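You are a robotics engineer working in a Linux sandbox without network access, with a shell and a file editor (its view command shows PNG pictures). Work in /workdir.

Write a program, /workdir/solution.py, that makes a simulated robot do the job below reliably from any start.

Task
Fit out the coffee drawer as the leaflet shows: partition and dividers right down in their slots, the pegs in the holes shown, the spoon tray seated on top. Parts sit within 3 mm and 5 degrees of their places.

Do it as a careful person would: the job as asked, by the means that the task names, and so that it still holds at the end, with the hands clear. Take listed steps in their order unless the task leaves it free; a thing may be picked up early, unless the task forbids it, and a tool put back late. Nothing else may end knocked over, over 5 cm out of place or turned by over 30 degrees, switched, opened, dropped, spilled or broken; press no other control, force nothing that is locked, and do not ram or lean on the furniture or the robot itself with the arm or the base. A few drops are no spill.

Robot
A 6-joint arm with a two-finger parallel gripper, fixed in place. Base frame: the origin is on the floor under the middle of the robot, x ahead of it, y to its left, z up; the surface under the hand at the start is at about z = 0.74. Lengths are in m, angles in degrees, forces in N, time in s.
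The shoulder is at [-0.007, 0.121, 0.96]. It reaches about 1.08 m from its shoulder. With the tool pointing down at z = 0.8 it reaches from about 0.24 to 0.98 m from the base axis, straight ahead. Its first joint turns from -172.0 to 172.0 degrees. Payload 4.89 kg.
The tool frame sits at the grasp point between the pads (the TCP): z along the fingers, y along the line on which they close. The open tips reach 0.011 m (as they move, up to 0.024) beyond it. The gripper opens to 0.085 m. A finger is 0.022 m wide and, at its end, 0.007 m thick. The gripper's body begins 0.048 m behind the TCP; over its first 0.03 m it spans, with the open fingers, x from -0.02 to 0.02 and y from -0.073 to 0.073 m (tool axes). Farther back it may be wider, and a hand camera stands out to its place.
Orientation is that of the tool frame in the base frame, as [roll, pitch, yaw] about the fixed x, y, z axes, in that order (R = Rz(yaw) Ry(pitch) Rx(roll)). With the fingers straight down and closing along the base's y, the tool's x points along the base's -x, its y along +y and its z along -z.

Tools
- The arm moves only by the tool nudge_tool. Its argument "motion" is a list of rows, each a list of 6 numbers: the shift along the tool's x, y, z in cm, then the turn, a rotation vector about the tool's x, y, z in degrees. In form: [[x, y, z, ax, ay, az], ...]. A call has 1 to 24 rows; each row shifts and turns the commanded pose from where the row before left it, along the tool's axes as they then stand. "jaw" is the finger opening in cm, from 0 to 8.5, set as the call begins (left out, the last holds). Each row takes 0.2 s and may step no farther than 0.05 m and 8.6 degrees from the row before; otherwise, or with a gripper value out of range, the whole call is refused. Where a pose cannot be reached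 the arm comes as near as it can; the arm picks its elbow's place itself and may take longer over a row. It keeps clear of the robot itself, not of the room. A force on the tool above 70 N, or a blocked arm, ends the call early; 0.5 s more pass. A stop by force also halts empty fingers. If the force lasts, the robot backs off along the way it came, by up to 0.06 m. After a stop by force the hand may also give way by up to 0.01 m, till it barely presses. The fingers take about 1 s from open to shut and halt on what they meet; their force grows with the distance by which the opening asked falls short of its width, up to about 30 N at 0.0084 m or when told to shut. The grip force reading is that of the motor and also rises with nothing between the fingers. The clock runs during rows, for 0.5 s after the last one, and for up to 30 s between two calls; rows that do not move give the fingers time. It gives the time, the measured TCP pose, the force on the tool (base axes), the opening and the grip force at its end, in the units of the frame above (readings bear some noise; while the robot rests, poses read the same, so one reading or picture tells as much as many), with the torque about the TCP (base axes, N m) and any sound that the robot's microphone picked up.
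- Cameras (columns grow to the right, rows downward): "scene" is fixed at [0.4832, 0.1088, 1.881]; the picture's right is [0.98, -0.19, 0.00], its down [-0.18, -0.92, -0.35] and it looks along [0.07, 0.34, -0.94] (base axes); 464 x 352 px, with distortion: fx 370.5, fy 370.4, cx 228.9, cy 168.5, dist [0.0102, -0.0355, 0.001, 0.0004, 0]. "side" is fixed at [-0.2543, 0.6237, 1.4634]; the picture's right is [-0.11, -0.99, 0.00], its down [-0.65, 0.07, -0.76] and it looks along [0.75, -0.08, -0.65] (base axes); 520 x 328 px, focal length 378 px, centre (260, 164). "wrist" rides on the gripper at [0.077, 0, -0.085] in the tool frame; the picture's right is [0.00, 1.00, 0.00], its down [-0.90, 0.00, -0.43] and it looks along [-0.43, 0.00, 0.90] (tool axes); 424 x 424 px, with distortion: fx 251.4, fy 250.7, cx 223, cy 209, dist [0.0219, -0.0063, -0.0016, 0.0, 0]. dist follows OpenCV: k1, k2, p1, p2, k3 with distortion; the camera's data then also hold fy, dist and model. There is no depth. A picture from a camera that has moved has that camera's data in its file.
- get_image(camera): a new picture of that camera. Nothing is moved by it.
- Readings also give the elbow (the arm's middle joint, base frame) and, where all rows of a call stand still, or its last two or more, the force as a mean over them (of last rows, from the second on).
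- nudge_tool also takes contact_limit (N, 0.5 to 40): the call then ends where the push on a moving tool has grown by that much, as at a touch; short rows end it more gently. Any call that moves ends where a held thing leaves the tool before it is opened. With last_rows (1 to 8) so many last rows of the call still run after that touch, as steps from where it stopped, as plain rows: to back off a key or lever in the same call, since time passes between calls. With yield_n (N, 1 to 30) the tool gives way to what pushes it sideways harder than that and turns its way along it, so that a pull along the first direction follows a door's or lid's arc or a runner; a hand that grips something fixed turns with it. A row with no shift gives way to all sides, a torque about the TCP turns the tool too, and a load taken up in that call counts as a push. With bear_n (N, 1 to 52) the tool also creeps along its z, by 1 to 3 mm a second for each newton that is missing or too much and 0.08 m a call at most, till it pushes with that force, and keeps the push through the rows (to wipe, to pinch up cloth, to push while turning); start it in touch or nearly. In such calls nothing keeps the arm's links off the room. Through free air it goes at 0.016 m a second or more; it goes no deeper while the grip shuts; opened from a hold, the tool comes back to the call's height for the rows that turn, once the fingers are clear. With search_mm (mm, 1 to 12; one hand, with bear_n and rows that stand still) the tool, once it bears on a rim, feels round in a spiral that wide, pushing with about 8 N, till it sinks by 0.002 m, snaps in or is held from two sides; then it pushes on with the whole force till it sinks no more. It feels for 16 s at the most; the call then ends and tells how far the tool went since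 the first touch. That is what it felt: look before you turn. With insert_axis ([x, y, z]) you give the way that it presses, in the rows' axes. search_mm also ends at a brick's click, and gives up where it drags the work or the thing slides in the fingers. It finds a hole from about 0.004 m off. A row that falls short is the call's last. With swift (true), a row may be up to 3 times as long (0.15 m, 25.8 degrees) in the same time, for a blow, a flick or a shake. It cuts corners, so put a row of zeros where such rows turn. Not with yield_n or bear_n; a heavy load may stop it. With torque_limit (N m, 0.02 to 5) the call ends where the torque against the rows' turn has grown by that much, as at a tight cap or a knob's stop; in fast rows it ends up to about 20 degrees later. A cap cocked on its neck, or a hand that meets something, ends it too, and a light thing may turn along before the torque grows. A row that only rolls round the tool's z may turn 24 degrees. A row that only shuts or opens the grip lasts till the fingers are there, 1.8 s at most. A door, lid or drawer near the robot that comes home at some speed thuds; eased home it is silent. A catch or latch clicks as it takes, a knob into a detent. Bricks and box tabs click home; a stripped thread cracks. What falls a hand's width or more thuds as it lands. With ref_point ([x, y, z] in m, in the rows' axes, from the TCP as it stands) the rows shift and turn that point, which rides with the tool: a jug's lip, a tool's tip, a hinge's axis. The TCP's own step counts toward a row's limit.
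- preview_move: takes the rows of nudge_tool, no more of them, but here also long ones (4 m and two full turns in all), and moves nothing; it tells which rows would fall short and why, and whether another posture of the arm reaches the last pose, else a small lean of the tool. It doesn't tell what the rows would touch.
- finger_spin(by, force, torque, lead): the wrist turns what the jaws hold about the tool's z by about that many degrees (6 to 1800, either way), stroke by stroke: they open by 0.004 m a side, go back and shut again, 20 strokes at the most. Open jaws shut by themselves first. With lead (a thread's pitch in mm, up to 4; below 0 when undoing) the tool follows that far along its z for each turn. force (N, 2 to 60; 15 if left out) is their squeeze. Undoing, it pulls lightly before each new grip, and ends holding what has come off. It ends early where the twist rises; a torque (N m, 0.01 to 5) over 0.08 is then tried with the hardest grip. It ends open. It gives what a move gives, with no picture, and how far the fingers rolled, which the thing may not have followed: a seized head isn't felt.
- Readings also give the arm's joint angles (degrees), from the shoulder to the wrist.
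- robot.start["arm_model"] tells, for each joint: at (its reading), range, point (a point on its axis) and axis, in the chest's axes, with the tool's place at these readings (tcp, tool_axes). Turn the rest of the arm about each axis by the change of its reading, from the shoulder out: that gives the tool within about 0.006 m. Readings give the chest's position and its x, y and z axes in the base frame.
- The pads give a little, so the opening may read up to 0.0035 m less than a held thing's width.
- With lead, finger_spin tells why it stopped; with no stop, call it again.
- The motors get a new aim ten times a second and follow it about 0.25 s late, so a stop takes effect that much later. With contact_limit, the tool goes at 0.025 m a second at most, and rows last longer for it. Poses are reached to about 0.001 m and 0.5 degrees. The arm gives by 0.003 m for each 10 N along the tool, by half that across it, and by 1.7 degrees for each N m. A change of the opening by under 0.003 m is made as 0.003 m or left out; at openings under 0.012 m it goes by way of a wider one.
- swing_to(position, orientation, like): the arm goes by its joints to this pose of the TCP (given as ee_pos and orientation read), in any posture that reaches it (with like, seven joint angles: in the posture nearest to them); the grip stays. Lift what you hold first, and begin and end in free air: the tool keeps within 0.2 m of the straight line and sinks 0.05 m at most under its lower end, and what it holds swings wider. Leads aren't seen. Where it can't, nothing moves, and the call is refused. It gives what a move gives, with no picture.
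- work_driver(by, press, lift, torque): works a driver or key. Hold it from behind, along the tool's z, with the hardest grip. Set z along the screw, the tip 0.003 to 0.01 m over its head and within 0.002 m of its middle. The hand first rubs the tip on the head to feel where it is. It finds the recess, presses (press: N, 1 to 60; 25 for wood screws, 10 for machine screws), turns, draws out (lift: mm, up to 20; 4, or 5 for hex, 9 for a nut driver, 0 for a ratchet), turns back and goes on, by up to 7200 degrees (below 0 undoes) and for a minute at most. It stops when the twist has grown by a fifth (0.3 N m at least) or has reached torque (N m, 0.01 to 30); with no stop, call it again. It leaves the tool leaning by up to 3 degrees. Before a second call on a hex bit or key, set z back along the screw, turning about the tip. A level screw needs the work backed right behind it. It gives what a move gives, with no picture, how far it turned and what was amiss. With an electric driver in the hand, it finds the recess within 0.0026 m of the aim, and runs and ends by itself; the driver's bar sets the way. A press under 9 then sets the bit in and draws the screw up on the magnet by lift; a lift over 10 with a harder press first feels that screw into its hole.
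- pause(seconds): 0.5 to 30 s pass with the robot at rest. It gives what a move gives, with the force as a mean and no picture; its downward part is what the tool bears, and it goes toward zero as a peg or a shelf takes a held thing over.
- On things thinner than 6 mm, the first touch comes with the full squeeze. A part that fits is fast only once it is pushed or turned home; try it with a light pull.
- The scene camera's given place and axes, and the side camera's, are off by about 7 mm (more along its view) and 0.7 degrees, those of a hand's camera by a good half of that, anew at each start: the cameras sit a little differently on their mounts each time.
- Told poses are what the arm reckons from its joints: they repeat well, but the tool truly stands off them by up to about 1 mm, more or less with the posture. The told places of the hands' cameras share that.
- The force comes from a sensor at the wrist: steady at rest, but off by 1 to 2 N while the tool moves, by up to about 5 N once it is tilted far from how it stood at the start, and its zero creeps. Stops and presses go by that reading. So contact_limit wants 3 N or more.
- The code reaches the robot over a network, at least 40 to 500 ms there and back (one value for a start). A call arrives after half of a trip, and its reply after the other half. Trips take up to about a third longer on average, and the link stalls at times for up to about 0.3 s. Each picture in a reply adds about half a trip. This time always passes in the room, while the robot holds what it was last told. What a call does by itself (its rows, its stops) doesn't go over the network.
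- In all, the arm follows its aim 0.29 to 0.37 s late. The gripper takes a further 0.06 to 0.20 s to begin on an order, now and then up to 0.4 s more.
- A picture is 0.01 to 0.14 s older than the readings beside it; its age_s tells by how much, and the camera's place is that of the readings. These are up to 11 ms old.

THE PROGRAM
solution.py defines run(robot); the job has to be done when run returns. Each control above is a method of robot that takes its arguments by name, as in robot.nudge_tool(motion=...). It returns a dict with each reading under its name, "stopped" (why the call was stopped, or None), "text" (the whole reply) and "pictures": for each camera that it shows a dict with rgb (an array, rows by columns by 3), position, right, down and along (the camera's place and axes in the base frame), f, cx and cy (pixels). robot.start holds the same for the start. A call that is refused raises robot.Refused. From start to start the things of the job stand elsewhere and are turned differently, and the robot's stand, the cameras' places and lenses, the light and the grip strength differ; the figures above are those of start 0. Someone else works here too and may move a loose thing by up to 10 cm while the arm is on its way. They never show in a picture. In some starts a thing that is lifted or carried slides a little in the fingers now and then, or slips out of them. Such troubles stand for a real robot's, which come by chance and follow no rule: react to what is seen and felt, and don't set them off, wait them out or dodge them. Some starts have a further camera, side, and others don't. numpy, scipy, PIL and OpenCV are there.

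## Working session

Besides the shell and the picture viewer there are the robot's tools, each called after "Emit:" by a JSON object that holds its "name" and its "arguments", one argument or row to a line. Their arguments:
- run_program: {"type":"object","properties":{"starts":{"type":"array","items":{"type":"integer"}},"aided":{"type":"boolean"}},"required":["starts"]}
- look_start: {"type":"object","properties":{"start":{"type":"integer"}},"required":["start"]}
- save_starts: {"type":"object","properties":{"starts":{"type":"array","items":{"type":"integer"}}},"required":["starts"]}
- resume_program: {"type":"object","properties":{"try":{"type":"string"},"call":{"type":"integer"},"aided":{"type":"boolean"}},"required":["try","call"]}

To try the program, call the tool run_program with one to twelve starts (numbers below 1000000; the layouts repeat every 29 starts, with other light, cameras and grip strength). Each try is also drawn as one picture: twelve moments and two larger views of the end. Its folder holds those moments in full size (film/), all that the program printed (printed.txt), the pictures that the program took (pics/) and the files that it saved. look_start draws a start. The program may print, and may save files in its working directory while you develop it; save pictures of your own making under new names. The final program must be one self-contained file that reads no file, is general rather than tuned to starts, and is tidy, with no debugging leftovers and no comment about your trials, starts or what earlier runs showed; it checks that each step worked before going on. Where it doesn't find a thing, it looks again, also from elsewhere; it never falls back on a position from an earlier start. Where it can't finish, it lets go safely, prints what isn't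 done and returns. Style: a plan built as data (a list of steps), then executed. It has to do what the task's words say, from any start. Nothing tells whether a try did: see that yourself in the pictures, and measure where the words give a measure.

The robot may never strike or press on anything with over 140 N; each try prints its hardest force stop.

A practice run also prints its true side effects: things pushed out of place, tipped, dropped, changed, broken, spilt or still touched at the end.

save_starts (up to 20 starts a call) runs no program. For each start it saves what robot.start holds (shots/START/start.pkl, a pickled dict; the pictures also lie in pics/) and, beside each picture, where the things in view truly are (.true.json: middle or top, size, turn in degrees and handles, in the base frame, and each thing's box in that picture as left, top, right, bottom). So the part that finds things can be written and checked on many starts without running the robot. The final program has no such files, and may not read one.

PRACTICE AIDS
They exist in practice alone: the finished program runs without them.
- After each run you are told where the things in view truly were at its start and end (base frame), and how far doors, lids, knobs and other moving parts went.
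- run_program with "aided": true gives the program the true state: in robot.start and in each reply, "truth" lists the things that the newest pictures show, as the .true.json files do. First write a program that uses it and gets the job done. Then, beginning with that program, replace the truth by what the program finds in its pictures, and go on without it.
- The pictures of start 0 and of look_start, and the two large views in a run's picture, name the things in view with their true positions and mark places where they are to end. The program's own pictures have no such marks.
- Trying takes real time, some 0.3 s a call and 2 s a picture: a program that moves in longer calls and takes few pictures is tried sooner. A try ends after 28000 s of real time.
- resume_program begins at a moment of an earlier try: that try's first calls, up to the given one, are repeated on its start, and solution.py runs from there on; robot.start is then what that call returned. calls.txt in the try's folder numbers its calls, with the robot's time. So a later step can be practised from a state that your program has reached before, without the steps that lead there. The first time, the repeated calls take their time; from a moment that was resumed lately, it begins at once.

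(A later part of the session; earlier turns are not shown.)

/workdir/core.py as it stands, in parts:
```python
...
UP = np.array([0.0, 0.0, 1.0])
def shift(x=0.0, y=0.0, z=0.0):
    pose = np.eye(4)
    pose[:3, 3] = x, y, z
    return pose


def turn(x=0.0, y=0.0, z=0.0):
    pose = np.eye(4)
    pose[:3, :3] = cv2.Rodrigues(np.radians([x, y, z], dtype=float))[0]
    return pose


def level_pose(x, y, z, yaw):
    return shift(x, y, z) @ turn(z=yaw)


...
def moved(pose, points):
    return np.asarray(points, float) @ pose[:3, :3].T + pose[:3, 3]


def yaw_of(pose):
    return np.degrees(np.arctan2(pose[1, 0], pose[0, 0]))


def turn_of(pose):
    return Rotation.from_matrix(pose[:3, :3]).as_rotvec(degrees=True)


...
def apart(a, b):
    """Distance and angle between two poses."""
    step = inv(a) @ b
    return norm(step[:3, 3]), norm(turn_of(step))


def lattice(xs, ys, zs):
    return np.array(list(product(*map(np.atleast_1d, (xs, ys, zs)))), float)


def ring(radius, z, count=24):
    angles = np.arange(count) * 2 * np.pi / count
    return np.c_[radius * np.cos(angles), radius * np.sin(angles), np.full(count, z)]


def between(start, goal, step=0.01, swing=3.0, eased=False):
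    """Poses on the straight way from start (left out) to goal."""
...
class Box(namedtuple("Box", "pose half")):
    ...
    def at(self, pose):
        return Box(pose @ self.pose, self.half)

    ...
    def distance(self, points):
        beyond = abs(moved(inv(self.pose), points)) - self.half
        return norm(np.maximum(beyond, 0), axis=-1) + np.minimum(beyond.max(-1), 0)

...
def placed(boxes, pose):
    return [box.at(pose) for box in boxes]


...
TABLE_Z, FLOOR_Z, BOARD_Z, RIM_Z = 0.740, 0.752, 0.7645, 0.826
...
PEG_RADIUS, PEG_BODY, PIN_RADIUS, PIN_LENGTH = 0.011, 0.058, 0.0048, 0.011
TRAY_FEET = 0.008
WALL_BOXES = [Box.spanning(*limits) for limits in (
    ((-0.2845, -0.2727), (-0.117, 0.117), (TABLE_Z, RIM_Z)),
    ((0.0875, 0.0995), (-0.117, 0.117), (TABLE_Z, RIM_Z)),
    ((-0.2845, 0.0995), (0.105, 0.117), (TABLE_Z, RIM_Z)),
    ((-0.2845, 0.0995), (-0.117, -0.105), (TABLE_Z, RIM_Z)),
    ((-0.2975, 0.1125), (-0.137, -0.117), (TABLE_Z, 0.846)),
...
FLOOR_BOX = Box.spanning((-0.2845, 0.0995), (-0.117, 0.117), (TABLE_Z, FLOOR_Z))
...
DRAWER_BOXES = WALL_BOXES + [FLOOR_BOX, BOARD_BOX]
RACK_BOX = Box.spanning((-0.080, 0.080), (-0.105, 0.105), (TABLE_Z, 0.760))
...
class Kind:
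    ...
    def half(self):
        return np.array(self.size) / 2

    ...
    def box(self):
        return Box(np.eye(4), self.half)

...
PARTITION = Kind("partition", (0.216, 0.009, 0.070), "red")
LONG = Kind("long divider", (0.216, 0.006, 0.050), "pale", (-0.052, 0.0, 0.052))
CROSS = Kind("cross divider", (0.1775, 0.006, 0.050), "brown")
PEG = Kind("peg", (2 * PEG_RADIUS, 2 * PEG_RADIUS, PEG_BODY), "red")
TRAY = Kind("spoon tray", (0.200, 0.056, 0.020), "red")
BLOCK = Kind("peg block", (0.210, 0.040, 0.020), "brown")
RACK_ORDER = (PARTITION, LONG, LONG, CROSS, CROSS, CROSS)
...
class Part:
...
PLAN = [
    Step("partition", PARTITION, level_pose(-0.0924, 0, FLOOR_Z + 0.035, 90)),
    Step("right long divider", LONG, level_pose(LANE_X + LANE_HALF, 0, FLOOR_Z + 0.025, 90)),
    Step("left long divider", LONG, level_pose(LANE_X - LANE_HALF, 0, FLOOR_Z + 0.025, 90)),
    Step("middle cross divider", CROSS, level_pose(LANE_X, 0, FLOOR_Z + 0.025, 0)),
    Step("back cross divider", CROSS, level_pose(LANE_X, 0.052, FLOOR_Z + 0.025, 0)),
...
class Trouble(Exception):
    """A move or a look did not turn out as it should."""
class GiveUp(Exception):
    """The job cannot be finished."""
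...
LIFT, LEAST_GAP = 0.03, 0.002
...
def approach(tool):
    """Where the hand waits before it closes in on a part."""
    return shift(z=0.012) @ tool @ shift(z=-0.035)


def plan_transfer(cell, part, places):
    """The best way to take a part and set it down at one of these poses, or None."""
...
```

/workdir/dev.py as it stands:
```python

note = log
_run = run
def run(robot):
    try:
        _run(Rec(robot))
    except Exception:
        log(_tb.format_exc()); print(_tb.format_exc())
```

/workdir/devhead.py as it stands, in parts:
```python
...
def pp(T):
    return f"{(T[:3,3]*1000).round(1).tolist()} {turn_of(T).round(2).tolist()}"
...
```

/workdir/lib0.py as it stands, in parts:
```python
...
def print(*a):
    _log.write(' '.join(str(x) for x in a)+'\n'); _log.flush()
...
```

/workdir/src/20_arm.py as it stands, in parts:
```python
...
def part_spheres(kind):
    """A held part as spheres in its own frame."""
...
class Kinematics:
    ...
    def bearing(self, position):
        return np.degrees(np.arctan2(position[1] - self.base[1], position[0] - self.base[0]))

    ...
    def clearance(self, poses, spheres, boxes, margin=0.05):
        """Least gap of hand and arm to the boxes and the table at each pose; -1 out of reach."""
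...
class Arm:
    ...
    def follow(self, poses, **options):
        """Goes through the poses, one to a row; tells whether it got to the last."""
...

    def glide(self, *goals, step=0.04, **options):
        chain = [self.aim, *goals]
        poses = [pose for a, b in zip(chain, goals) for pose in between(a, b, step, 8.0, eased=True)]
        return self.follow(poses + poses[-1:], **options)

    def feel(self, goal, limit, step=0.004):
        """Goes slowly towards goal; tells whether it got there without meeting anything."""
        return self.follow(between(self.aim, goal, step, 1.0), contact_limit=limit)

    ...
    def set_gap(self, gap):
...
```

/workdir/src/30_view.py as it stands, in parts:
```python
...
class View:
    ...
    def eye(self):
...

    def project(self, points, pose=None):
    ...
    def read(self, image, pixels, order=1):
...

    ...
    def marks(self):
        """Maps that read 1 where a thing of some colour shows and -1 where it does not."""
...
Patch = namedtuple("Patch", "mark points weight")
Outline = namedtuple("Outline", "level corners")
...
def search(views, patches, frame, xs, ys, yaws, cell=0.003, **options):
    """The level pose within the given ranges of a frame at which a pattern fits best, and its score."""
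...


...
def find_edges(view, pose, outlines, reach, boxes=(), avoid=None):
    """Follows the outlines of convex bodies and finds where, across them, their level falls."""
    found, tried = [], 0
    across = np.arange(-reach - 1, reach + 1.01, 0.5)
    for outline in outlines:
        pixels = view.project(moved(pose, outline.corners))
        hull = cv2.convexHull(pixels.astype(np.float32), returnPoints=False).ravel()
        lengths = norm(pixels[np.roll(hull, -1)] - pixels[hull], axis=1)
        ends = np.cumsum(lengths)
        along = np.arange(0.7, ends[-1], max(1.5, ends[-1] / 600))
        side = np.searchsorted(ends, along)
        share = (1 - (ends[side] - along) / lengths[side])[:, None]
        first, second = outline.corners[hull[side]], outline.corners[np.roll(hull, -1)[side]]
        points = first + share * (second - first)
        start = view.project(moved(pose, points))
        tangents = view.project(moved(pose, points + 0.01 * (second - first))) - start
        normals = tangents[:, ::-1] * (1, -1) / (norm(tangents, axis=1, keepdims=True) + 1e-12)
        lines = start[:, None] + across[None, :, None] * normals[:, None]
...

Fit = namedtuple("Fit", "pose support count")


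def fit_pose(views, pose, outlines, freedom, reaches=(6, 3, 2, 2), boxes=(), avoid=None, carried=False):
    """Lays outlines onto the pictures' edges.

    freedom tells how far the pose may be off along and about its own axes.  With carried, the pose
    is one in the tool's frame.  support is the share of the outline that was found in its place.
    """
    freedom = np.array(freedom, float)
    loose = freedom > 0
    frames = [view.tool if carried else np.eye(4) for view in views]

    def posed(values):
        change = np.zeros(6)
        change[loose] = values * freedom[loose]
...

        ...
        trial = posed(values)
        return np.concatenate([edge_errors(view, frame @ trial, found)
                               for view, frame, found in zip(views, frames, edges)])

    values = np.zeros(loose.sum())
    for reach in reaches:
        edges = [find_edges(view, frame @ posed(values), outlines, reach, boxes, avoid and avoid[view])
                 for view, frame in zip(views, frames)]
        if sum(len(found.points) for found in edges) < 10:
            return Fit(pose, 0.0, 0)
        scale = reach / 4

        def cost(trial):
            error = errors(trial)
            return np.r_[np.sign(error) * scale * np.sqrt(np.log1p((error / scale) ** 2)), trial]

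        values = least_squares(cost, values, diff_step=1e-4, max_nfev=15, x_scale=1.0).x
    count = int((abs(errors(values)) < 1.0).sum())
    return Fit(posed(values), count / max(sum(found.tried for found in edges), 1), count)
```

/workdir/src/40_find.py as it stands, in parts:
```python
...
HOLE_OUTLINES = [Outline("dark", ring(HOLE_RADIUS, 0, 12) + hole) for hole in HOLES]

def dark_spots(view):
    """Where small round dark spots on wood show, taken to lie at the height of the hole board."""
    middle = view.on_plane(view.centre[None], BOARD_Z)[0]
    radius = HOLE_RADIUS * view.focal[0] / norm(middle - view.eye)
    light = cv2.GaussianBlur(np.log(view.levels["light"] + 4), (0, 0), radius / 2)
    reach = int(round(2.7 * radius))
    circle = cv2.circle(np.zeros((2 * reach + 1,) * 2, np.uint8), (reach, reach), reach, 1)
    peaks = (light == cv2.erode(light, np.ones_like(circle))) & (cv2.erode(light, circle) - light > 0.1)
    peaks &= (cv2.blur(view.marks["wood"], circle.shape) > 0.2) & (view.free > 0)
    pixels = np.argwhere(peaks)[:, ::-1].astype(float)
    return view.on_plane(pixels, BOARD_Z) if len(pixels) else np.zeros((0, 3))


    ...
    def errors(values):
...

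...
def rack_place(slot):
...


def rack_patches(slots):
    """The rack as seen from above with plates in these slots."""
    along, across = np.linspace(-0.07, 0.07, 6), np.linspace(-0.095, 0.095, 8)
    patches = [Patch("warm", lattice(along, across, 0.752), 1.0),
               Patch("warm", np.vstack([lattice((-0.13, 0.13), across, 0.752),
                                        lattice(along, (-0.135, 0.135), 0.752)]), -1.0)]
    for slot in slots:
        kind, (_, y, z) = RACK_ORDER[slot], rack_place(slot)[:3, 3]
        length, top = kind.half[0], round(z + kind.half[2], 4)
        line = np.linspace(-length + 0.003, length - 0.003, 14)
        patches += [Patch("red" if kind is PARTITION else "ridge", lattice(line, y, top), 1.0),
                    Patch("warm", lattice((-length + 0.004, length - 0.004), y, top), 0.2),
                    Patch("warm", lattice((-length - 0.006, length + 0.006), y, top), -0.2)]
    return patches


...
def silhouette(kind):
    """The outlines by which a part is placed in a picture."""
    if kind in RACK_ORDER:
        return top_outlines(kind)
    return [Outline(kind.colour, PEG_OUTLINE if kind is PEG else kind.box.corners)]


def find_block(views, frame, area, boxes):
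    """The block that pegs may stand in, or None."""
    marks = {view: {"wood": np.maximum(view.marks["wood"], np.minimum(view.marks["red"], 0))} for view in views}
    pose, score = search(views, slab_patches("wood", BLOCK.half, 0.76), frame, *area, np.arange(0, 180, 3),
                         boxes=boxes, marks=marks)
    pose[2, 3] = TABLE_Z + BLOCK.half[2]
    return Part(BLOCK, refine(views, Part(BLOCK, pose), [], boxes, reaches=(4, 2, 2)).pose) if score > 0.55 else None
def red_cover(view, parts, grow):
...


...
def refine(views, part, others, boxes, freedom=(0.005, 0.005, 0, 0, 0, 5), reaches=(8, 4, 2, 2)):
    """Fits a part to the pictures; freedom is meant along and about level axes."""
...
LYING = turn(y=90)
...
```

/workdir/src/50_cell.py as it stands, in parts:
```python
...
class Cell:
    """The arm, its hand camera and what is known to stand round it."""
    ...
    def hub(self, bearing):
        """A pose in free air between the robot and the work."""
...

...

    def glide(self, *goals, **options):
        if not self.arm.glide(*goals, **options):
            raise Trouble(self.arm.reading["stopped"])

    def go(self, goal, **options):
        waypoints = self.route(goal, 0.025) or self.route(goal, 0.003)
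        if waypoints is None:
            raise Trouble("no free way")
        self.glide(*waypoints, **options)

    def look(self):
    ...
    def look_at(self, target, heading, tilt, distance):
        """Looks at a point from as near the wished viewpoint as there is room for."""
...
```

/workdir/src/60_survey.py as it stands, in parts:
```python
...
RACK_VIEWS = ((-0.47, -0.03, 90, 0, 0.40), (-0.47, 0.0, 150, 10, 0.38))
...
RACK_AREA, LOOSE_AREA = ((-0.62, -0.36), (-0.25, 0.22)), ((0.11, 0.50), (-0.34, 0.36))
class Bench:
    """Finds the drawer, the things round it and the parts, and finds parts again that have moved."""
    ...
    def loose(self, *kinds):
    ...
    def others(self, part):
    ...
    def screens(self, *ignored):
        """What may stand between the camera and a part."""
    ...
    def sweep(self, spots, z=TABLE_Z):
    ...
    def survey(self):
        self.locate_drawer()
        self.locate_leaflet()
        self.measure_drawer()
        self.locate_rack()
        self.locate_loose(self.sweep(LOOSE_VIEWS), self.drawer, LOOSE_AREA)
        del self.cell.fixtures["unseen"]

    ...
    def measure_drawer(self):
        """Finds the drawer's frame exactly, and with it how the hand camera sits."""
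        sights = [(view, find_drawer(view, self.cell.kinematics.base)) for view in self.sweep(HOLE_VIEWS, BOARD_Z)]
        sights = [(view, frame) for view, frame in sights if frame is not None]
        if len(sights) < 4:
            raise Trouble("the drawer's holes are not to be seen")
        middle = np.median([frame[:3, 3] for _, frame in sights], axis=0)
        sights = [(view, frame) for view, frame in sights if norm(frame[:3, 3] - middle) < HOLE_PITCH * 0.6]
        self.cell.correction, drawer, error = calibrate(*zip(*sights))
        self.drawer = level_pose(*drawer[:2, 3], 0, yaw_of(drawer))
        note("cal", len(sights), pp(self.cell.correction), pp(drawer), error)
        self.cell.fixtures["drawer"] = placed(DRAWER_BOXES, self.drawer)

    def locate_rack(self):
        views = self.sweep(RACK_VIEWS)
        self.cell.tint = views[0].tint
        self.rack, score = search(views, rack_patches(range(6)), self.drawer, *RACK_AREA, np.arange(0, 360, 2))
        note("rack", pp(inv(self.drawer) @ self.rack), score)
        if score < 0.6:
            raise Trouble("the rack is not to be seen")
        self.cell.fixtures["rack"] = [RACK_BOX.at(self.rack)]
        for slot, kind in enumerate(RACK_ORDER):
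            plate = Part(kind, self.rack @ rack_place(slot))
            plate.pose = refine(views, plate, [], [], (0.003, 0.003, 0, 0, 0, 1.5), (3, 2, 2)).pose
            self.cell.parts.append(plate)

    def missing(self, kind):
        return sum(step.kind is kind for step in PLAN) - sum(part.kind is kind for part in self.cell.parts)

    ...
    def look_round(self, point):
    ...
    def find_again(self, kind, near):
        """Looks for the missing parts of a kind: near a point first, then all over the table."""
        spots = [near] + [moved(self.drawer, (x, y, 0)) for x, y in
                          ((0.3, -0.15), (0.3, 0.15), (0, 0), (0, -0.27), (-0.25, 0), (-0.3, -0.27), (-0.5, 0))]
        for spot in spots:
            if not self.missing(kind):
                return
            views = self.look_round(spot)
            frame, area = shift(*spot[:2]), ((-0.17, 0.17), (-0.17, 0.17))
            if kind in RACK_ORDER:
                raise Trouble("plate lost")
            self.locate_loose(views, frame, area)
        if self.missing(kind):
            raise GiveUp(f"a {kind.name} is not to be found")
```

View /workdir/v/a.png

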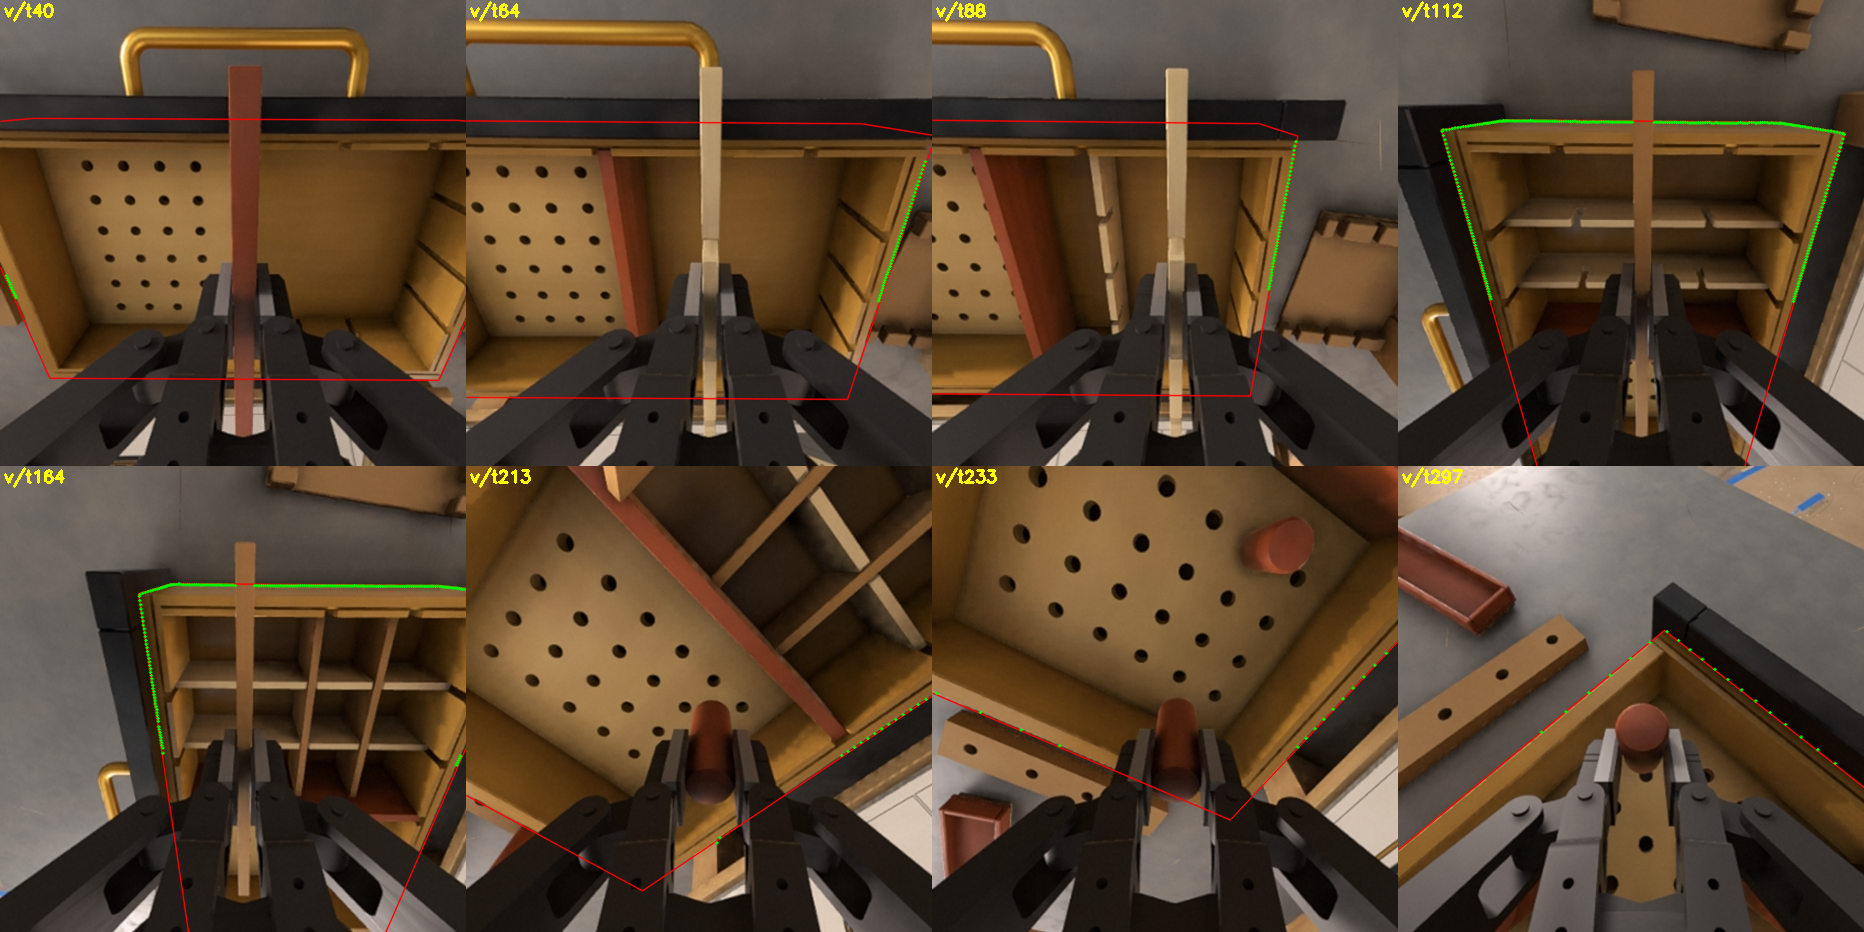

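```bash
cd /workdir && cp -r src src_v1 && python3 - <<'E'
import re
def sub(f,a,b,c=1):
    s=open(f).read(); assert a in s,(f,a); open(f,'w').write(s.replace(a,b,c))
# arm
sub('src/20_arm.py','''    def feel(self, goal, limit, step=0.004):''','''    def retrim(self):
        """In free air: takes up the creep between the pose asked for and the pose reached."""
        self.aim = shift(*0.4 * (self.pose - self.aim)[:3, 3]) @ self.aim

    def feel(self, goal, limit, step=0.004):''')
sub('src/50_cell.py','''        self.glide(*waypoints, **options)
''','''        self.glide(*waypoints)
        self.arm.retrim()

    def feel(self, goal, limit, step=0.004):
        """Tells whether the tool got to goal without a touch."""
        arrived = self.arm.feel(goal, limit, step)
        if not arrived and "as was asked" not in self.arm.reading["stopped"]:
            raise Trouble(self.arm.reading["stopped"])
        return arrived
''')
sub('src/50_cell.py','def go(self, goal, **options):','def go(self, goal):')
sub('src/50_cell.py','''    def glide(self, *goals, **options):
        if not self.arm.glide(*goals, **options):''','''    def glide(self, *goals):
        if not self.arm.glide(*goals):''')
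sub('src/20_arm.py','''    def glide(self, *goals, step=0.04, **options):''','''    def glide(self, *goals):''')
sub('src/20_arm.py','''between(a, b, step, 8.0, eased=True)]
        return self.follow(poses + poses[-1:], **options)''','''between(a, b, 0.04, 8.0, eased=True)]
        return self.follow(poses + poses[-1:])''')
sub('src/30_view.py','ends[-1] / 600','ends[-1] / 2500')
sub('src/30_view.py','''Fit = namedtuple("Fit", "pose support count")
''','''class Fit(namedtuple("Fit", "pose count tried")):
    """A fitted pose, with how many of the points tried along the outline were found in their place."""

    @property
    def support(self):
        return self.count / max(self.tried, 1)

    @property
    def merit(self):
        return 2 * self.count - self.tried
''')
sub('src/30_view.py','''    is one in the tool's frame.  support is the share of the outline that was found in its place.''','''    is one in the tool's frame.''')
sub('src/30_view.py','''        if sum(len(found.points) for found in edges) < 10:
            return Fit(pose, 0.0, 0)''','''        tried = sum(found.tried for found in edges)
        if sum(len(found.points) for found in edges) < 10:
            return Fit(pose, 0, tried)''')
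sub('src/30_view.py','''    count = int((abs(errors(values)) < 1.0).sum())
    return Fit(posed(values), count / max(sum(found.tried for found in edges), 1), count)''','''    return Fit(posed(values), int((abs(errors(values)) < 1.0).sum()), tried)''')
sub('src/40_find.py','''

def dark_spots(view):''','''
RIM_OUTLINES = [Outline("brown", lattice((-0.2845, 0.0995), (-0.117, 0.117), (TABLE_Z, RIM_Z)))]


def dark_spots(view):''')
sub('src/40_find.py','''def rack_patches(slots):
    """The rack as seen from above with plates in these slots."""
    along, across = np.linspace(-0.07, 0.07, 6), np.linspace(-0.095, 0.095, 8)
    patches = [Patch("warm", lattice(along, across, 0.752), 1.0),
               Patch("warm", np.vstack([lattice((-0.13, 0.13), across, 0.752),
                                        lattice(along, (-0.135, 0.135), 0.752)]), -1.0)]
    for slot in slots:
        kind, (_, y, z) = RACK_ORDER[slot], rack_place(slot)[:3, 3]
        length, top = kind.half[0], round(z + kind.half[2], 4)
        line = np.linspace(-length + 0.003, length - 0.003, 14)
        patches += [Patch("red" if kind is PARTITION else "ridge", lattice(line, y, top), 1.0),
                    Patch("warm", lattice((-length + 0.004, length - 0.004), y, top), 0.2),
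                    Patch("warm", lattice((-length - 0.006, length + 0.006), y, top), -0.2)]
    return patches
''','''def plate_patches(slot):
    """A plate's top edge as it stands in its slot of the rack."""
    kind, (_, y, z) = RACK_ORDER[slot], rack_place(slot)[:3, 3]
    length, top = kind.half[0], round(z + kind.half[2], 4)
    line = np.linspace(-length + 0.003, length - 0.003, 14)
    return [Patch("red" if kind is PARTITION else "ridge", lattice(line, y, top), 1.0),
            Patch("warm", lattice((-length + 0.004, length - 0.004), y, top), 0.2),
            Patch("warm", lattice((-length - 0.006, length + 0.006), y, top), -0.2)]


def rack_patches(slots):
    """The rack as seen from above with plates in these slots."""
    along, across = np.linspace(-0.07, 0.07, 6), np.linspace(-0.095, 0.095, 8)
    around = np.vstack([lattice((-0.13, 0.13), across, 0.752), lattice(along, (-0.135, 0.135), 0.752)])
    return [Patch("warm", lattice(along, across, 0.752), 1.0), Patch("warm", around, -1.0),
            *(patch for slot in slots for patch in plate_patches(slot))]


def find_racked(views, rack, slot):
    """The plate that stands in this slot of the rack, or None."""
    spot, _ = search(views, plate_patches(slot), rack, (-0.04, 0.04), (-0.01, 0.01), np.arange(-4, 5), 0.002)
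    plate = Part(RACK_ORDER[slot], spot @ rack_place(slot))
    fit = refine(views, plate, [], [], (0.003, 0.003, 0, 0, 0, 1.5), (3, 2, 2))
    note("racked", slot, pp(inv(rack @ rack_place(slot)) @ fit.pose), _, fit.support, fit.count)
    return Part(plate.kind, fit.pose) if fit.support > 0.6 else None
''')
sub('src/60_survey.py','''        self.locate_rack()
        self.locate_loose''','''        self.locate_rack(self.sweep(RACK_VIEWS))
        self.locate_loose''')
s=open('src/60_survey.py').read()
a=s.index('    def locate_rack(self):'); b=s.index('    def missing(self')
s=s[:a]+'''    def locate_rack(self, views):
        """Finds the rack and the plates that are left in it."""
        cell = self.cell
        cell.tint = views[0].tint
        slots = [slot for slot in range(len(RACK_ORDER)) if PLAN[slot].label not in self.fitted]
        yaws = np.arange(0, 360, 2) if self.rack is None else yaw_of(inv(self.drawer) @ self.rack) + np.arange(-60, 61, 2)
        rack, score = search(views, rack_patches(slots), self.drawer, *RACK_AREA, yaws)
        note("rack", pp(inv(self.drawer) @ rack), score)
        if score < 0.4:
            raise Trouble("the rack is not to be seen")
        self.rack, cell.fixtures["rack"] = rack, [RACK_BOX.at(rack)]
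        for plate in self.loose(*RACK_ORDER):
            cell.parts.remove(plate)
        cell.parts += filter(None, (find_racked(views, rack, slot) for slot in slots))

    def track_drawer(self, views):
        """Follows the drawer if it has crept; tells whether it is still about where it was."""
        boxes = self.screens() + [box for part in self.fitted.values() for box in part.boxes]
        fit = fit_pose(views, self.drawer, HOLE_OUTLINES, (0.003, 0.003, 0, 0, 0, 1), (3, 2, 2), boxes)
        note("track", pp(inv(self.drawer) @ fit.pose), fit.support, fit.count)
        if fit.support > 0.7 and fit.count > 150 and np.dot(apart(self.drawer, fit.pose), (1, 0.003)) > 0.0008:
            self.set_drawer(fit.pose)
        return fit.support > 0.5

    def set_drawer(self, drawer):
        for part in self.fitted.values():
            part.pose = drawer @ inv(self.drawer) @ part.pose
        self.drawer, self.cell.fixtures["drawer"] = drawer, placed(DRAWER_BOXES, drawer)

    def still_there(self, view, part):
        """Where a view shows a part that was known before; None if it has gone."""
        fit = refine([view], part, self.others(part), self.screens(part))
        note("seen", part.kind.name, pp(inv(part.pose) @ fit.pose), fit.support, fit.count)
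        return fit.pose if fit.support > 0.55 and fit.count >= 40 else None

'''+s[b:]
s=s.replace('''        self.drawer = level_pose(*drawer[:2, 3], 0, yaw_of(drawer))
        note("cal", len(sights), pp(self.cell.correction), pp(drawer), error)
        self.cell.fixtures["drawer"] = placed(DRAWER_BOXES, self.drawer)
''','''        note("cal", len(sights), pp(self.cell.correction), pp(drawer), error)
        self.set_drawer(level_pose(*drawer[:2, 3], 0, yaw_of(drawer)))
''')
s=s.replace('''        for spot in spots:
            if not self.missing(kind):
                return
            views = self.look_round(spot)
            frame, area = shift(*spot[:2]), ((-0.17, 0.17), (-0.17, 0.17))
            if kind in RACK_ORDER:
                raise Trouble("plate lost")
''','''        if kind in RACK_ORDER:
            self.locate_rack(self.look_round(self.rack[:3, 3]))
            if self.missing(kind):
                self.look_round(near)
                raise GiveUp(f"a {kind.name} is not to be found")
        for spot in spots:
            if not self.missing(kind):
                return
            views = self.look_round(spot)
            frame, area = shift(*spot[:2]), ((-0.17, 0.17), (-0.17, 0.17))
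''')
open('src/60_survey.py','w').write(s)
E
cat > src/65_hand.py <<'E'


# ------------------------------------------------------------------ taking, holding and leaving

SLIDE = (0.005, 0.002, 0.006, 0, 5, 1)


class Hand:
    """Takes parts, watches how they sit in the fingers, and lets them go."""

    def __init__(self, bench):
        self.bench, self.cell, self.arm = bench, bench.cell, bench.cell.arm
        self.grip = self.origin = self.seen_as = self.last_seen = None

    def take(self, transfer):
        cell, arm, part, grip = self.cell, self.arm, transfer.part, transfer.grip
        note("take", part.kind.name, pp(grip.tool), grip.opening, transfer.score)
        self.last_seen = part.pose[:3, 3].copy()
        arm.set_gap(grip.opening)
        tool = self.close_in(part, transfer.turn @ grip.tool)
        if cell.feel(tool, 6, 0.005):
            arm.set_gap(0)
        cell.parts.remove(part)
        if abs(arm.gap - grip.width) > 0.004:
            arm.set_gap(grip.opening)
            cell.glide(approach(tool))
            raise Trouble(f"the fingers missed the {part.kind.name}")
        slack = inv(arm.pose) @ tool
        held = shift(slack[0, 3], 0, slack[2, 3]) @ turn(y=turn_of(slack)[1]) @ inv(grip.tool)
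        self.grip, self.origin, cell.held = grip, part.pose @ transfer.turn, Part(part.kind, held)
        self.seen_as = np.eye(4)
        fit = self.fit_held(cell.look(), [(0, 0)])
        note("ref", pp(fit.pose @ inv(held)), fit.support, fit.count)
        if fit.support > 0.6 and np.dot(apart(held, fit.pose), (1, 0.001)) < 0.007:
            self.seen_as = inv(held) @ fit.pose
        cell.glide(shift(z=LIFT) @ arm.aim)

    def close_in(self, part, hold):
        """Comes near a part, looking at it first from clear above and then from close by."""
        cell = self.cell
        near, spheres = approach(part.pose @ hold), cell.spheres()
        rise = RIM_Z - (moved(near, spheres[:, :3])[:, 2] - spheres[:, 3]).min()
        for height in [rise, 0] if rise > 0.012 and cell.clearance(shift(z=rise) @ near)[0] > 0 else [0]:
            cell.go(shift(z=height) @ approach(part.pose @ hold))
            pose = self.bench.still_there(cell.look(), part)
            if pose is None:
                cell.parts.remove(part)
                raise Trouble(f"the {part.kind.name} is not where it was")
            part.pose = pose
            if cell.clearance(pose @ hold, ignored=[part])[0] < 0:
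                raise Trouble(f"the {part.kind.name} has moved out of reach")
        return part.pose @ hold

    def fit_held(self, view, slides):
        """Fits the held part to a picture, starting from each of these slides (down, and turned)."""
        cell, held = self.cell, self.cell.held
        avoid = {view: red_cover(view, cell.parts, 1)} if held.kind.colour == "red" else None
        down = view.tool[:3, :3].T @ -UP
        fits = [fit_pose([view], shift(*depth * down * (1, 0, 1)) @ turn(y=angle) @ held.pose @ self.seen_as,
                         silhouette(held.kind), SLIDE, (8, 4, 2, 2), carried=True, avoid=avoid)
                for depth, angle in slides]
        return max(fits, key=lambda fit: fit.merit + 4 * (fit is fits[0]))

    def check_hold(self):
        """Looks whether the part has slid in the fingers; tells whether its pose there is known."""
        held, view = self.cell.held, self.cell.look()
        fit = self.fit_held(view, [(0, 0), *product((0.004, 0.012), (-12, -5, 0, 5, 12))])
        slide = fit.pose @ inv(held.pose @ self.seen_as)
        note("inhand", pp(slide), fit.support, fit.count)
        note("rim", *[(pp(inv(self.bench.drawer) @ f.pose), round(f.support, 2), f.count) for f in [fit_pose([view], self.bench.drawer, RIM_OUTLINES, (0.003, 0.003, 0, 0, 0, 1), (3, 2, 2), placed(WALL_BOXES[4:], self.bench.drawer))]])
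        if fit.support > 0.6 and (np.hypot(*slide[(0, 2), 3]) > 0.002 or abs(turn_of(slide)[1]) > 1.5):
            held.pose = shift(slide[0, 3], 0, slide[2, 3]) @ turn(y=turn_of(slide)[1]) @ held.pose
            note("SLID")
        return fit.support > 0.6

    def tool_for(self, pose):
        """The tool pose that brings the held part to this pose."""
        return pose @ inv(self.cell.held.pose)

    @property
    def part_pose(self):
        return self.arm.pose @ self.cell.held.pose

    def let_go(self):
        cell, arm = self.cell, self.arm
        part = Part(cell.held.kind, self.part_pose)
        arm.set_gap(self.grip.opening)
        cell.held, self.last_seen = None, part.pose[:3, 3].copy()
        cell.parts.append(part)
        cell.glide(approach(arm.aim))
        return part

    def set_down(self, place):
        """Stands the held part on the table or in the rack, pressing it level."""
        self.cell.go(shift(z=LIFT + 0.02) @ self.tool_for(place))
        self.check_hold()
        seat = self.tool_for(place)
        self.cell.glide(shift(z=LIFT) @ seat)
        self.cell.feel(shift(z=-0.008) @ seat, 5 if self.cell.held.kind is PEG else 10)
        self.let_go().pose = place

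    def note_loss(self):
        """Forgets a part that has left the fingers; tells whether one has."""
        cell, arm = self.cell, self.arm
        arm.rest()
        lost = cell.held is not None and abs(arm.gap - self.grip.width) > 0.004
        if lost:
            note("LOST", cell.held.kind.name, pp(inv(self.bench.drawer) @ self.part_pose))
            self.last_seen, cell.held = self.part_pose[:3, 3], None
        return lost


# -------------------------------------------------------------------------------------- fitting

GIVE = 0.0003

# For each kind: the height above its seat from which it is felt in, the heights at which side loads
# are eased, the push allowed, the height that counts as in, and offsets (mm, along and across the
# fingers' plane) to try while it does not go in.
Fitting = namedtuple("Fitting", "hover stages push home offsets")
SLOTTED = Fitting(0.082, (0.069, 0.065, 0.060, 0.050, 0.030, 0.010), 12, 0.004, [(0, 0)])
FITTING = {
    PARTITION: SLOTTED,
    LONG: SLOTTED,
    CROSS: Fitting(0.084, (0.058, 0.046, 0.029, 0.020, 0.010), 12, 0.004, [(0, 0)]),
    PEG: Fitting(0.020, (0.006,), 7, 0.0065, [(0, 0), (2, 0), (-2, 0), (4, 0), (-4, 0),
                                              *product((0, 2, -2, 4, -4), (1.8, -1.8)), (6, 0), (-6, 0)]),
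    TRAY: Fitting(0.018, (0.004,), 9, 0.003, [(0, 0), (2, 0), (-2, 0), (0, 1.5), (0, -1.5), (4, 0), (-4, 0)]),
}


class Fitter:
    """Feels the held part into its place."""

    def __init__(self, hand):
        self.hand, self.cell, self.arm = hand, hand.cell, hand.arm

    def insert(self, place):
        """Tells whether the part went in; if not, it is left held above its place."""
        hand, cell, kind = self.hand, self.cell, self.cell.held.kind
        for _ in range(3):
            over = shift(z=FITTING[kind].hover + 0.025) @ hand.tool_for(place)
            cell.go(over)
            if not hand.check_hold():
                return False
            if self.feel_in(place):
                return True
            cell.glide(shift(z=over[2, 3] - self.arm.aim[2, 3]) @ self.arm.aim)
        return False

    def feel_in(self, place):
        cell, kind = self.cell, self.cell.held.kind
        fitting, seat = FITTING[kind], self.hand.tool_for(place)
        cell.glide(shift(z=fitting.hover + 0.015) @ seat, shift(z=fitting.hover) @ seat)
        zero = self.arm.load()
        if kind is CROSS:
            seat = self.butt_against_partition(place)
        along = np.cross(seat[:3, 1], UP)
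        for offset in np.array(fitting.offsets) / 1000:
            height = self.lower(shift(*offset @ (along, seat[:3, 1])) @ seat, fitting, zero)
            note("lowered", offset * 1000, height * 1000)
            if height < fitting.home and (kind is not PEG or height < 0.0015 or self.is_caught()):
                return True
            cell.glide(shift(z=max(0.004, fitting.hover - 0.005 - height) * (kind not in RACK_ORDER)) @ self.arm.aim)
        return False

    def butt_against_partition(self, place):
        """Dips the divider's end below the partition's top, touches the partition, and levels it there."""
        corner = shift(CROSS.half[0], 0, -CROSS.half[2])

        def dipped(gap, height, pitch=5):
            return self.hand.tool_for(place @ corner @ shift(-gap, 0, height) @ turn(y=pitch) @ inv(corner))

        self.cell.glide(dipped(0.005, 0.080))
        self.cell.feel(dipped(0.005, 0.064), 4)
        self.cell.feel(dipped(-0.005, 0.064), 3, 0.001)
        gap = -(inv(place @ corner) @ self.hand.part_pose @ corner)[0, 3] + 0.0001
        note("butt", gap * 1000)
        self.cell.feel(dipped(gap + 0.0003, 0.066, 0), 6)
        return self.hand.tool_for(place @ shift(x=-gap))

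    def lower(self, seat, fitting, zero):
        """Feels the part down, easing side loads on the way; tells how high it is left."""
        arm = self.arm
        if norm(arm.aim[:2, 3] - seat[:2, 3]) > 0.0008:
            self.cell.glide(shift(z=arm.aim[2, 3] - seat[2, 3]) @ seat)
        for stage in (*fitting.stages, -0.008):
            arrived = self.cell.feel(shift(z=stage) @ seat, fitting.push)
            load, height = arm.load() - zero, arm.pose[2, 3] - seat[2, 3]
            note("  stage", stage, arrived, round(height * 1000, 1), (seat[:3, :3].T @ load[:3]).round(1), (seat[:3, :3].T @ load[3:]).round(2))
            if not arrived or load[2] > fitting.push:
                break
            eased = shift(*seat[:3, 3] + GIVE * load[:3] * (1, 1, 0)) @ turn(z=3 * load[5])
            seat = eased @ shift(*-seat[:3, 3]) @ seat
        return height

    def is_caught(self):
        """Whether the peg, eased off the board, is held from the side as by a hole."""
        start = shift(z=0.002) @ self.arm.aim
        self.cell.glide(start)
        free = self.cell.feel(start @ shift(y=0.005), 3, 0.001)
        self.cell.glide(start)
        note("caught", not free)
        return not free
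E
cat > src/70_job.py <<'E'


# ------------------------------------------------------------------------------------- the job

ATTEMPTS = 10


class Job:
    """Carries out the plan's steps, checking each."""

    def __init__(self, robot):
        self.cell = Cell(robot)
        self.arm, self.bench = self.cell.arm, Bench(self.cell)
        self.hand = Hand(self.bench)
        self.fitter = Fitter(self.hand)

    def carry_out(self, step):
        for _ in range(ATTEMPTS):
            try:
                if self.attempt(step):
                    return
            except Trouble as trouble:
                note("TROUBLE", step.label, trouble)
                self.hand.note_loss()
        raise GiveUp(f"the {step.label} would not go in")

    def attempt(self, step):
        bench, hand = self.bench, self.hand
        if self.cell.held:
            self.put_back()
        if bench.missing(step.kind):
            if self.over_drawer(hand.last_seen) and self.inspect(step):
                return True
            bench.find_again(step.kind, hand.last_seen)
        place = bench.drawer @ step.place
        parts = bench.loose(step.kind)
        places = place[None] if step.kind in RACK_ORDER else place @ step.kind.turns
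        transfer = self.best_transfer(parts[:1] if step.kind in RACK_ORDER else parts, places)
        if transfer is None:
            self.restage(parts, places)
            return False
        hand.take(transfer)
        if not self.fitter.insert(transfer.place):
            return False
        self.cell.parts.remove(hand.let_go())
        return self.inspect(step)

    def over_drawer(self, point):
        return point is not None and FLOOR_BOX.at(self.bench.drawer).distance(np.r_[point[:2], FLOOR_Z]) < 0.005

    def best_transfer(self, parts, places):
        """Of parts of one kind, the easiest to bring to one of the places; those standing go first."""
        transfers = []
        for part in sorted(parts, key=lambda part: -round(part.pose[2, 2])):
            if not transfers or part.pose[2, 2] > 0.5:
                transfers += filter(None, [plan_transfer(self.cell, part, places)])
        return max(transfers, key=lambda transfer: transfer.score, default=None)

    def put_back(self):
        """Returns the held part to where it came from, so that it can be taken afresh."""
        note("PUT BACK")
        self.hand.set_down(self.hand.origin)

    # --- making a part easier to take

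    def free_places(self, kind):
        """Poses on bare table in front of the drawer in which a part could rest."""
        view, = self.bench.sweep([(0.05, -0.25, 90, 0, 0.4)])
        rest = shift(z=TABLE_Z + PEG_RADIUS) @ LYING if kind is PEG else shift(z=TABLE_Z + TRAY_FEET + kind.half[2])
        margin = np.vstack([ring(radius, TABLE_Z) for radius in np.arange(0.01, max(kind.half) + 0.03, 0.01)])
        for x, y in product((0.1, 0.2, 0.0, -0.1), (-0.24, -0.28)):
            spot = self.bench.drawer @ shift(x, y)
            pixels = view.project(moved(spot, margin))
            if (view.read(view.marks["warm"], pixels) < 0).mean() > 0.9:
                yield from (spot @ turn(z=yaw) @ rest for yaw in (270, 240, 300, 210, 330, 180, 0))

    def restage(self, parts, places):
        """Moves a part that no grip brings home to open table, from where one does."""
        kind, cell = parts[0].kind, self.cell
        note("restage")
        for spot in self.free_places(kind):
            for part in parts:
                start, part.pose = part.pose, spot
                onward = plan_transfer(cell, part, places)
                part.pose = start
                transfer = onward and plan_transfer(cell, part, spot @ kind.turns)
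                if transfer:
                    self.hand.take(transfer)
                    self.hand.set_down(transfer.place)
                    return
                if onward and self.make_room(part, spot @ kind.turns):
                    return
        raise GiveUp(f"no grip reaches the {kind.name}")

    def make_room(self, part, places):
        """Shifts the block a little if that frees a part."""
        for block in self.bench.loose(BLOCK):
            start = block.pose
            away = np.sign(moved(inv(start), part.pose[:3, 3])[1])
            for along, across in product((0, 0.02, -0.02), (0.015, 0.025)):
                block.pose = goal = start @ shift(along, -away * across)
                spheres = part_spheres(BLOCK)
                fits = all((box.distance(moved(goal, spheres[:, :3])) > 0.005).all() for box in self.cell.boxes(block, part))
                frees = fits and plan_transfer(self.cell, part, places)
                block.pose = start
                transfer = frees and plan_transfer(self.cell, block, goal @ BLOCK.turns)
                if transfer:
                    note("make room", along, across)
                    self.hand.take(transfer._replace(place=goal @ transfer.turn))
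                    self.hand.set_down(goal @ transfer.turn)
                    return True
        return False

    # --- checking

    def inspect(self, step):
        """Looks from two sides whether the step's part sits in its place."""
        bench, heading = self.bench, yaw_of(self.bench.drawer)
        target = moved(bench.drawer @ step.place, step.kind.half[2] * UP)
        views = list(filter(None, [self.cell.look_at(target, heading + each, 15, 0.24) for each in (45, 135)]))
        bench.track_drawer(views)
        part = Part(step.kind, bench.drawer @ step.place)
        fit = refine(views, part, bench.others(part), bench.screens(), (0.002, 0.002, 0.004, 2, 2, 1), (4, 2, 2))
        error = inv(part.pose) @ fit.pose
        note("verify", step.label, pp(error), fit.support, fit.count)
        if fit.support < 0.55 or norm(error[:2, 3]) > 0.0025 or error[2, 3] > 0.002:
            note("NOT SEATED")
            return False
        self.cell.parts.append(part)
        bench.fitted[step.label] = part
        return True


def run(robot):
    job = Job(robot)
    try:
        job.bench.survey()
        for step in PLAN:
            job.carry_out(step)
    except (Trouble, GiveUp) as trouble:
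        print("Stopped:", trouble)
        note("Stopped:", trouble)
    job.cell.go(job.cell.hub(job.cell.bearing(job.arm.pose[:3, 3])))
    left = [step.label for step in PLAN if step.label not in job.bench.fitted]
    print("Not done: " + ", ".join(left) if left else "The drawer is fitted out.")
E
python3 build.py devhead.py dev.py; python3 -c "import core"
```

```text
(no output)
```

Emit:
{"name": "run_program", "arguments": {
  "starts": [1,3],
  "aided": true
}}

```text
start 1: the program ran to its end; ended at 841 s after 460 calls; force stops 0; side effects: none; picture: runs/018_start1/film.png
truly, at the start (base frame, m): coffee drawer middle [0.541, 0.446, 0.793], turned -39.0 degrees; drawer partition middle [0.378, 0.667, 0.781], turned 44.0 degrees; long divider middle [0.353, 0.693, 0.771], turned 44.0 degrees; long divider middle [0.328, 0.719, 0.771], turned 44.0 degrees; cross divider middle [0.303, 0.745, 0.771], turned 44.0 degrees; cross divider middle [0.278, 0.771, 0.771], turned 44.0 degrees; cross divider middle [0.253, 0.797, 0.771], turned 44.0 degrees; saucer peg middle [0.644, 0.175, 0.774], turned -176.0 degrees; saucer peg middle [0.773, 0.272, 0.783], turned -39.0 degrees; saucer peg middle [0.807, 0.314, 0.783], turned -39.0 degrees; saucer peg middle [0.888, 0.326, 0.751], turned -129.0 degrees; spoon tray middle [0.897, 0.156, 0.754], turned -116.0 degrees; drilled peg block middle [0.79, 0.293, 0.75], turned -39.0 degrees
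truly, at the end (base frame, m): coffee drawer middle [0.541, 0.446, 0.793], turned -39.0 degrees; drawer partition middle [0.559, 0.468, 0.787], turned 51.0 degrees; long divider middle [0.508, 0.508, 0.777], turned 51.0 degrees; long divider middle [0.463, 0.545, 0.777], turned 51.0 degrees; cross divider middle [0.486, 0.527, 0.777], turned -39.0 degrees; cross divider middle [0.518, 0.567, 0.777], turned -39.0 degrees; cross divider middle [0.453, 0.486, 0.777], turned -39.0 degrees; saucer peg middle [0.563, 0.403, 0.787], turned 154.0 degrees; saucer peg middle [0.623, 0.478, 0.787], turned -54.0 degrees; saucer peg middle [0.698, 0.418, 0.787], turned -82.0 degrees; saucer peg middle [0.638, 0.343, 0.787], turned 172.0 degrees; spoon tray middle [0.485, 0.526, 0.808], turned -39.0 degrees
The drawer is fitted out.

start 3: the program ran to its end; ended at 953 s after 632 calls; force stops 0; side effects: none; picture: runs/018_start3/film.png
truly, at the start (base frame, m): coffee drawer middle [0.661, -0.064, 0.793], turned -82.0 degrees; drawer partition middle [0.683, 0.209, 0.781], turned 18.0 degrees; long divider middle [0.672, 0.244, 0.771], turned 18.0 degrees; long divider middle [0.661, 0.278, 0.771], turned 18.0 degrees; cross divider middle [0.65, 0.312, 0.771], turned 18.0 degrees; cross divider middle [0.639, 0.346, 0.771], turned 18.0 degrees; cross divider middle [0.628, 0.381, 0.771], turned 18.0 degrees; saucer peg middle [0.465, -0.379, 0.774], turned -107.0 degrees; saucer peg middle [0.566, -0.376, 0.774], turned 170.0 degrees; saucer peg middle [0.864, -0.349, 0.774], turned 117.0 degrees; saucer peg middle [0.89, -0.292, 0.774], turned -102.0 degrees; spoon tray middle [0.695, -0.489, 0.754], turned -70.0 degrees; slotted divider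 holder middle [0.656, 0.295, 0.75], turned -72.0 degrees
truly, at the end (base frame, m): coffee drawer middle [0.663, -0.064, 0.793], turned -82.0 degrees; drawer partition middle [0.691, -0.06, 0.787], turned 8.0 degrees; long divider middle [0.682, 0.005, 0.777], turned 8.0 degrees; long divider middle [0.673, 0.063, 0.777], turned 8.0 degrees; cross divider middle [0.678, 0.034, 0.777], turned -82.0 degrees; cross divider middle [0.729, 0.041, 0.777], turned -82.0 degrees; cross divider middle [0.626, 0.026, 0.777], turned -82.0 degrees; saucer peg middle [0.649, -0.11, 0.787], turned -108.0 degrees; saucer peg middle [0.745, -0.097, 0.787], turned 170.0 degrees; saucer peg middle [0.757, -0.192, 0.787], turned 86.0 degrees; saucer peg middle [0.662, -0.205, 0.787], turned -71.0 degrees; spoon tray middle [0.677, 0.033, 0.808], turned -82.0 degrees; leaflet middle [0.938, -0.025, 0.949], turned -82.0 degrees; slotted divider holder middle [0.656, 0.295, 0.75], turned -72.0 degrees
The drawer is fitted out.
```

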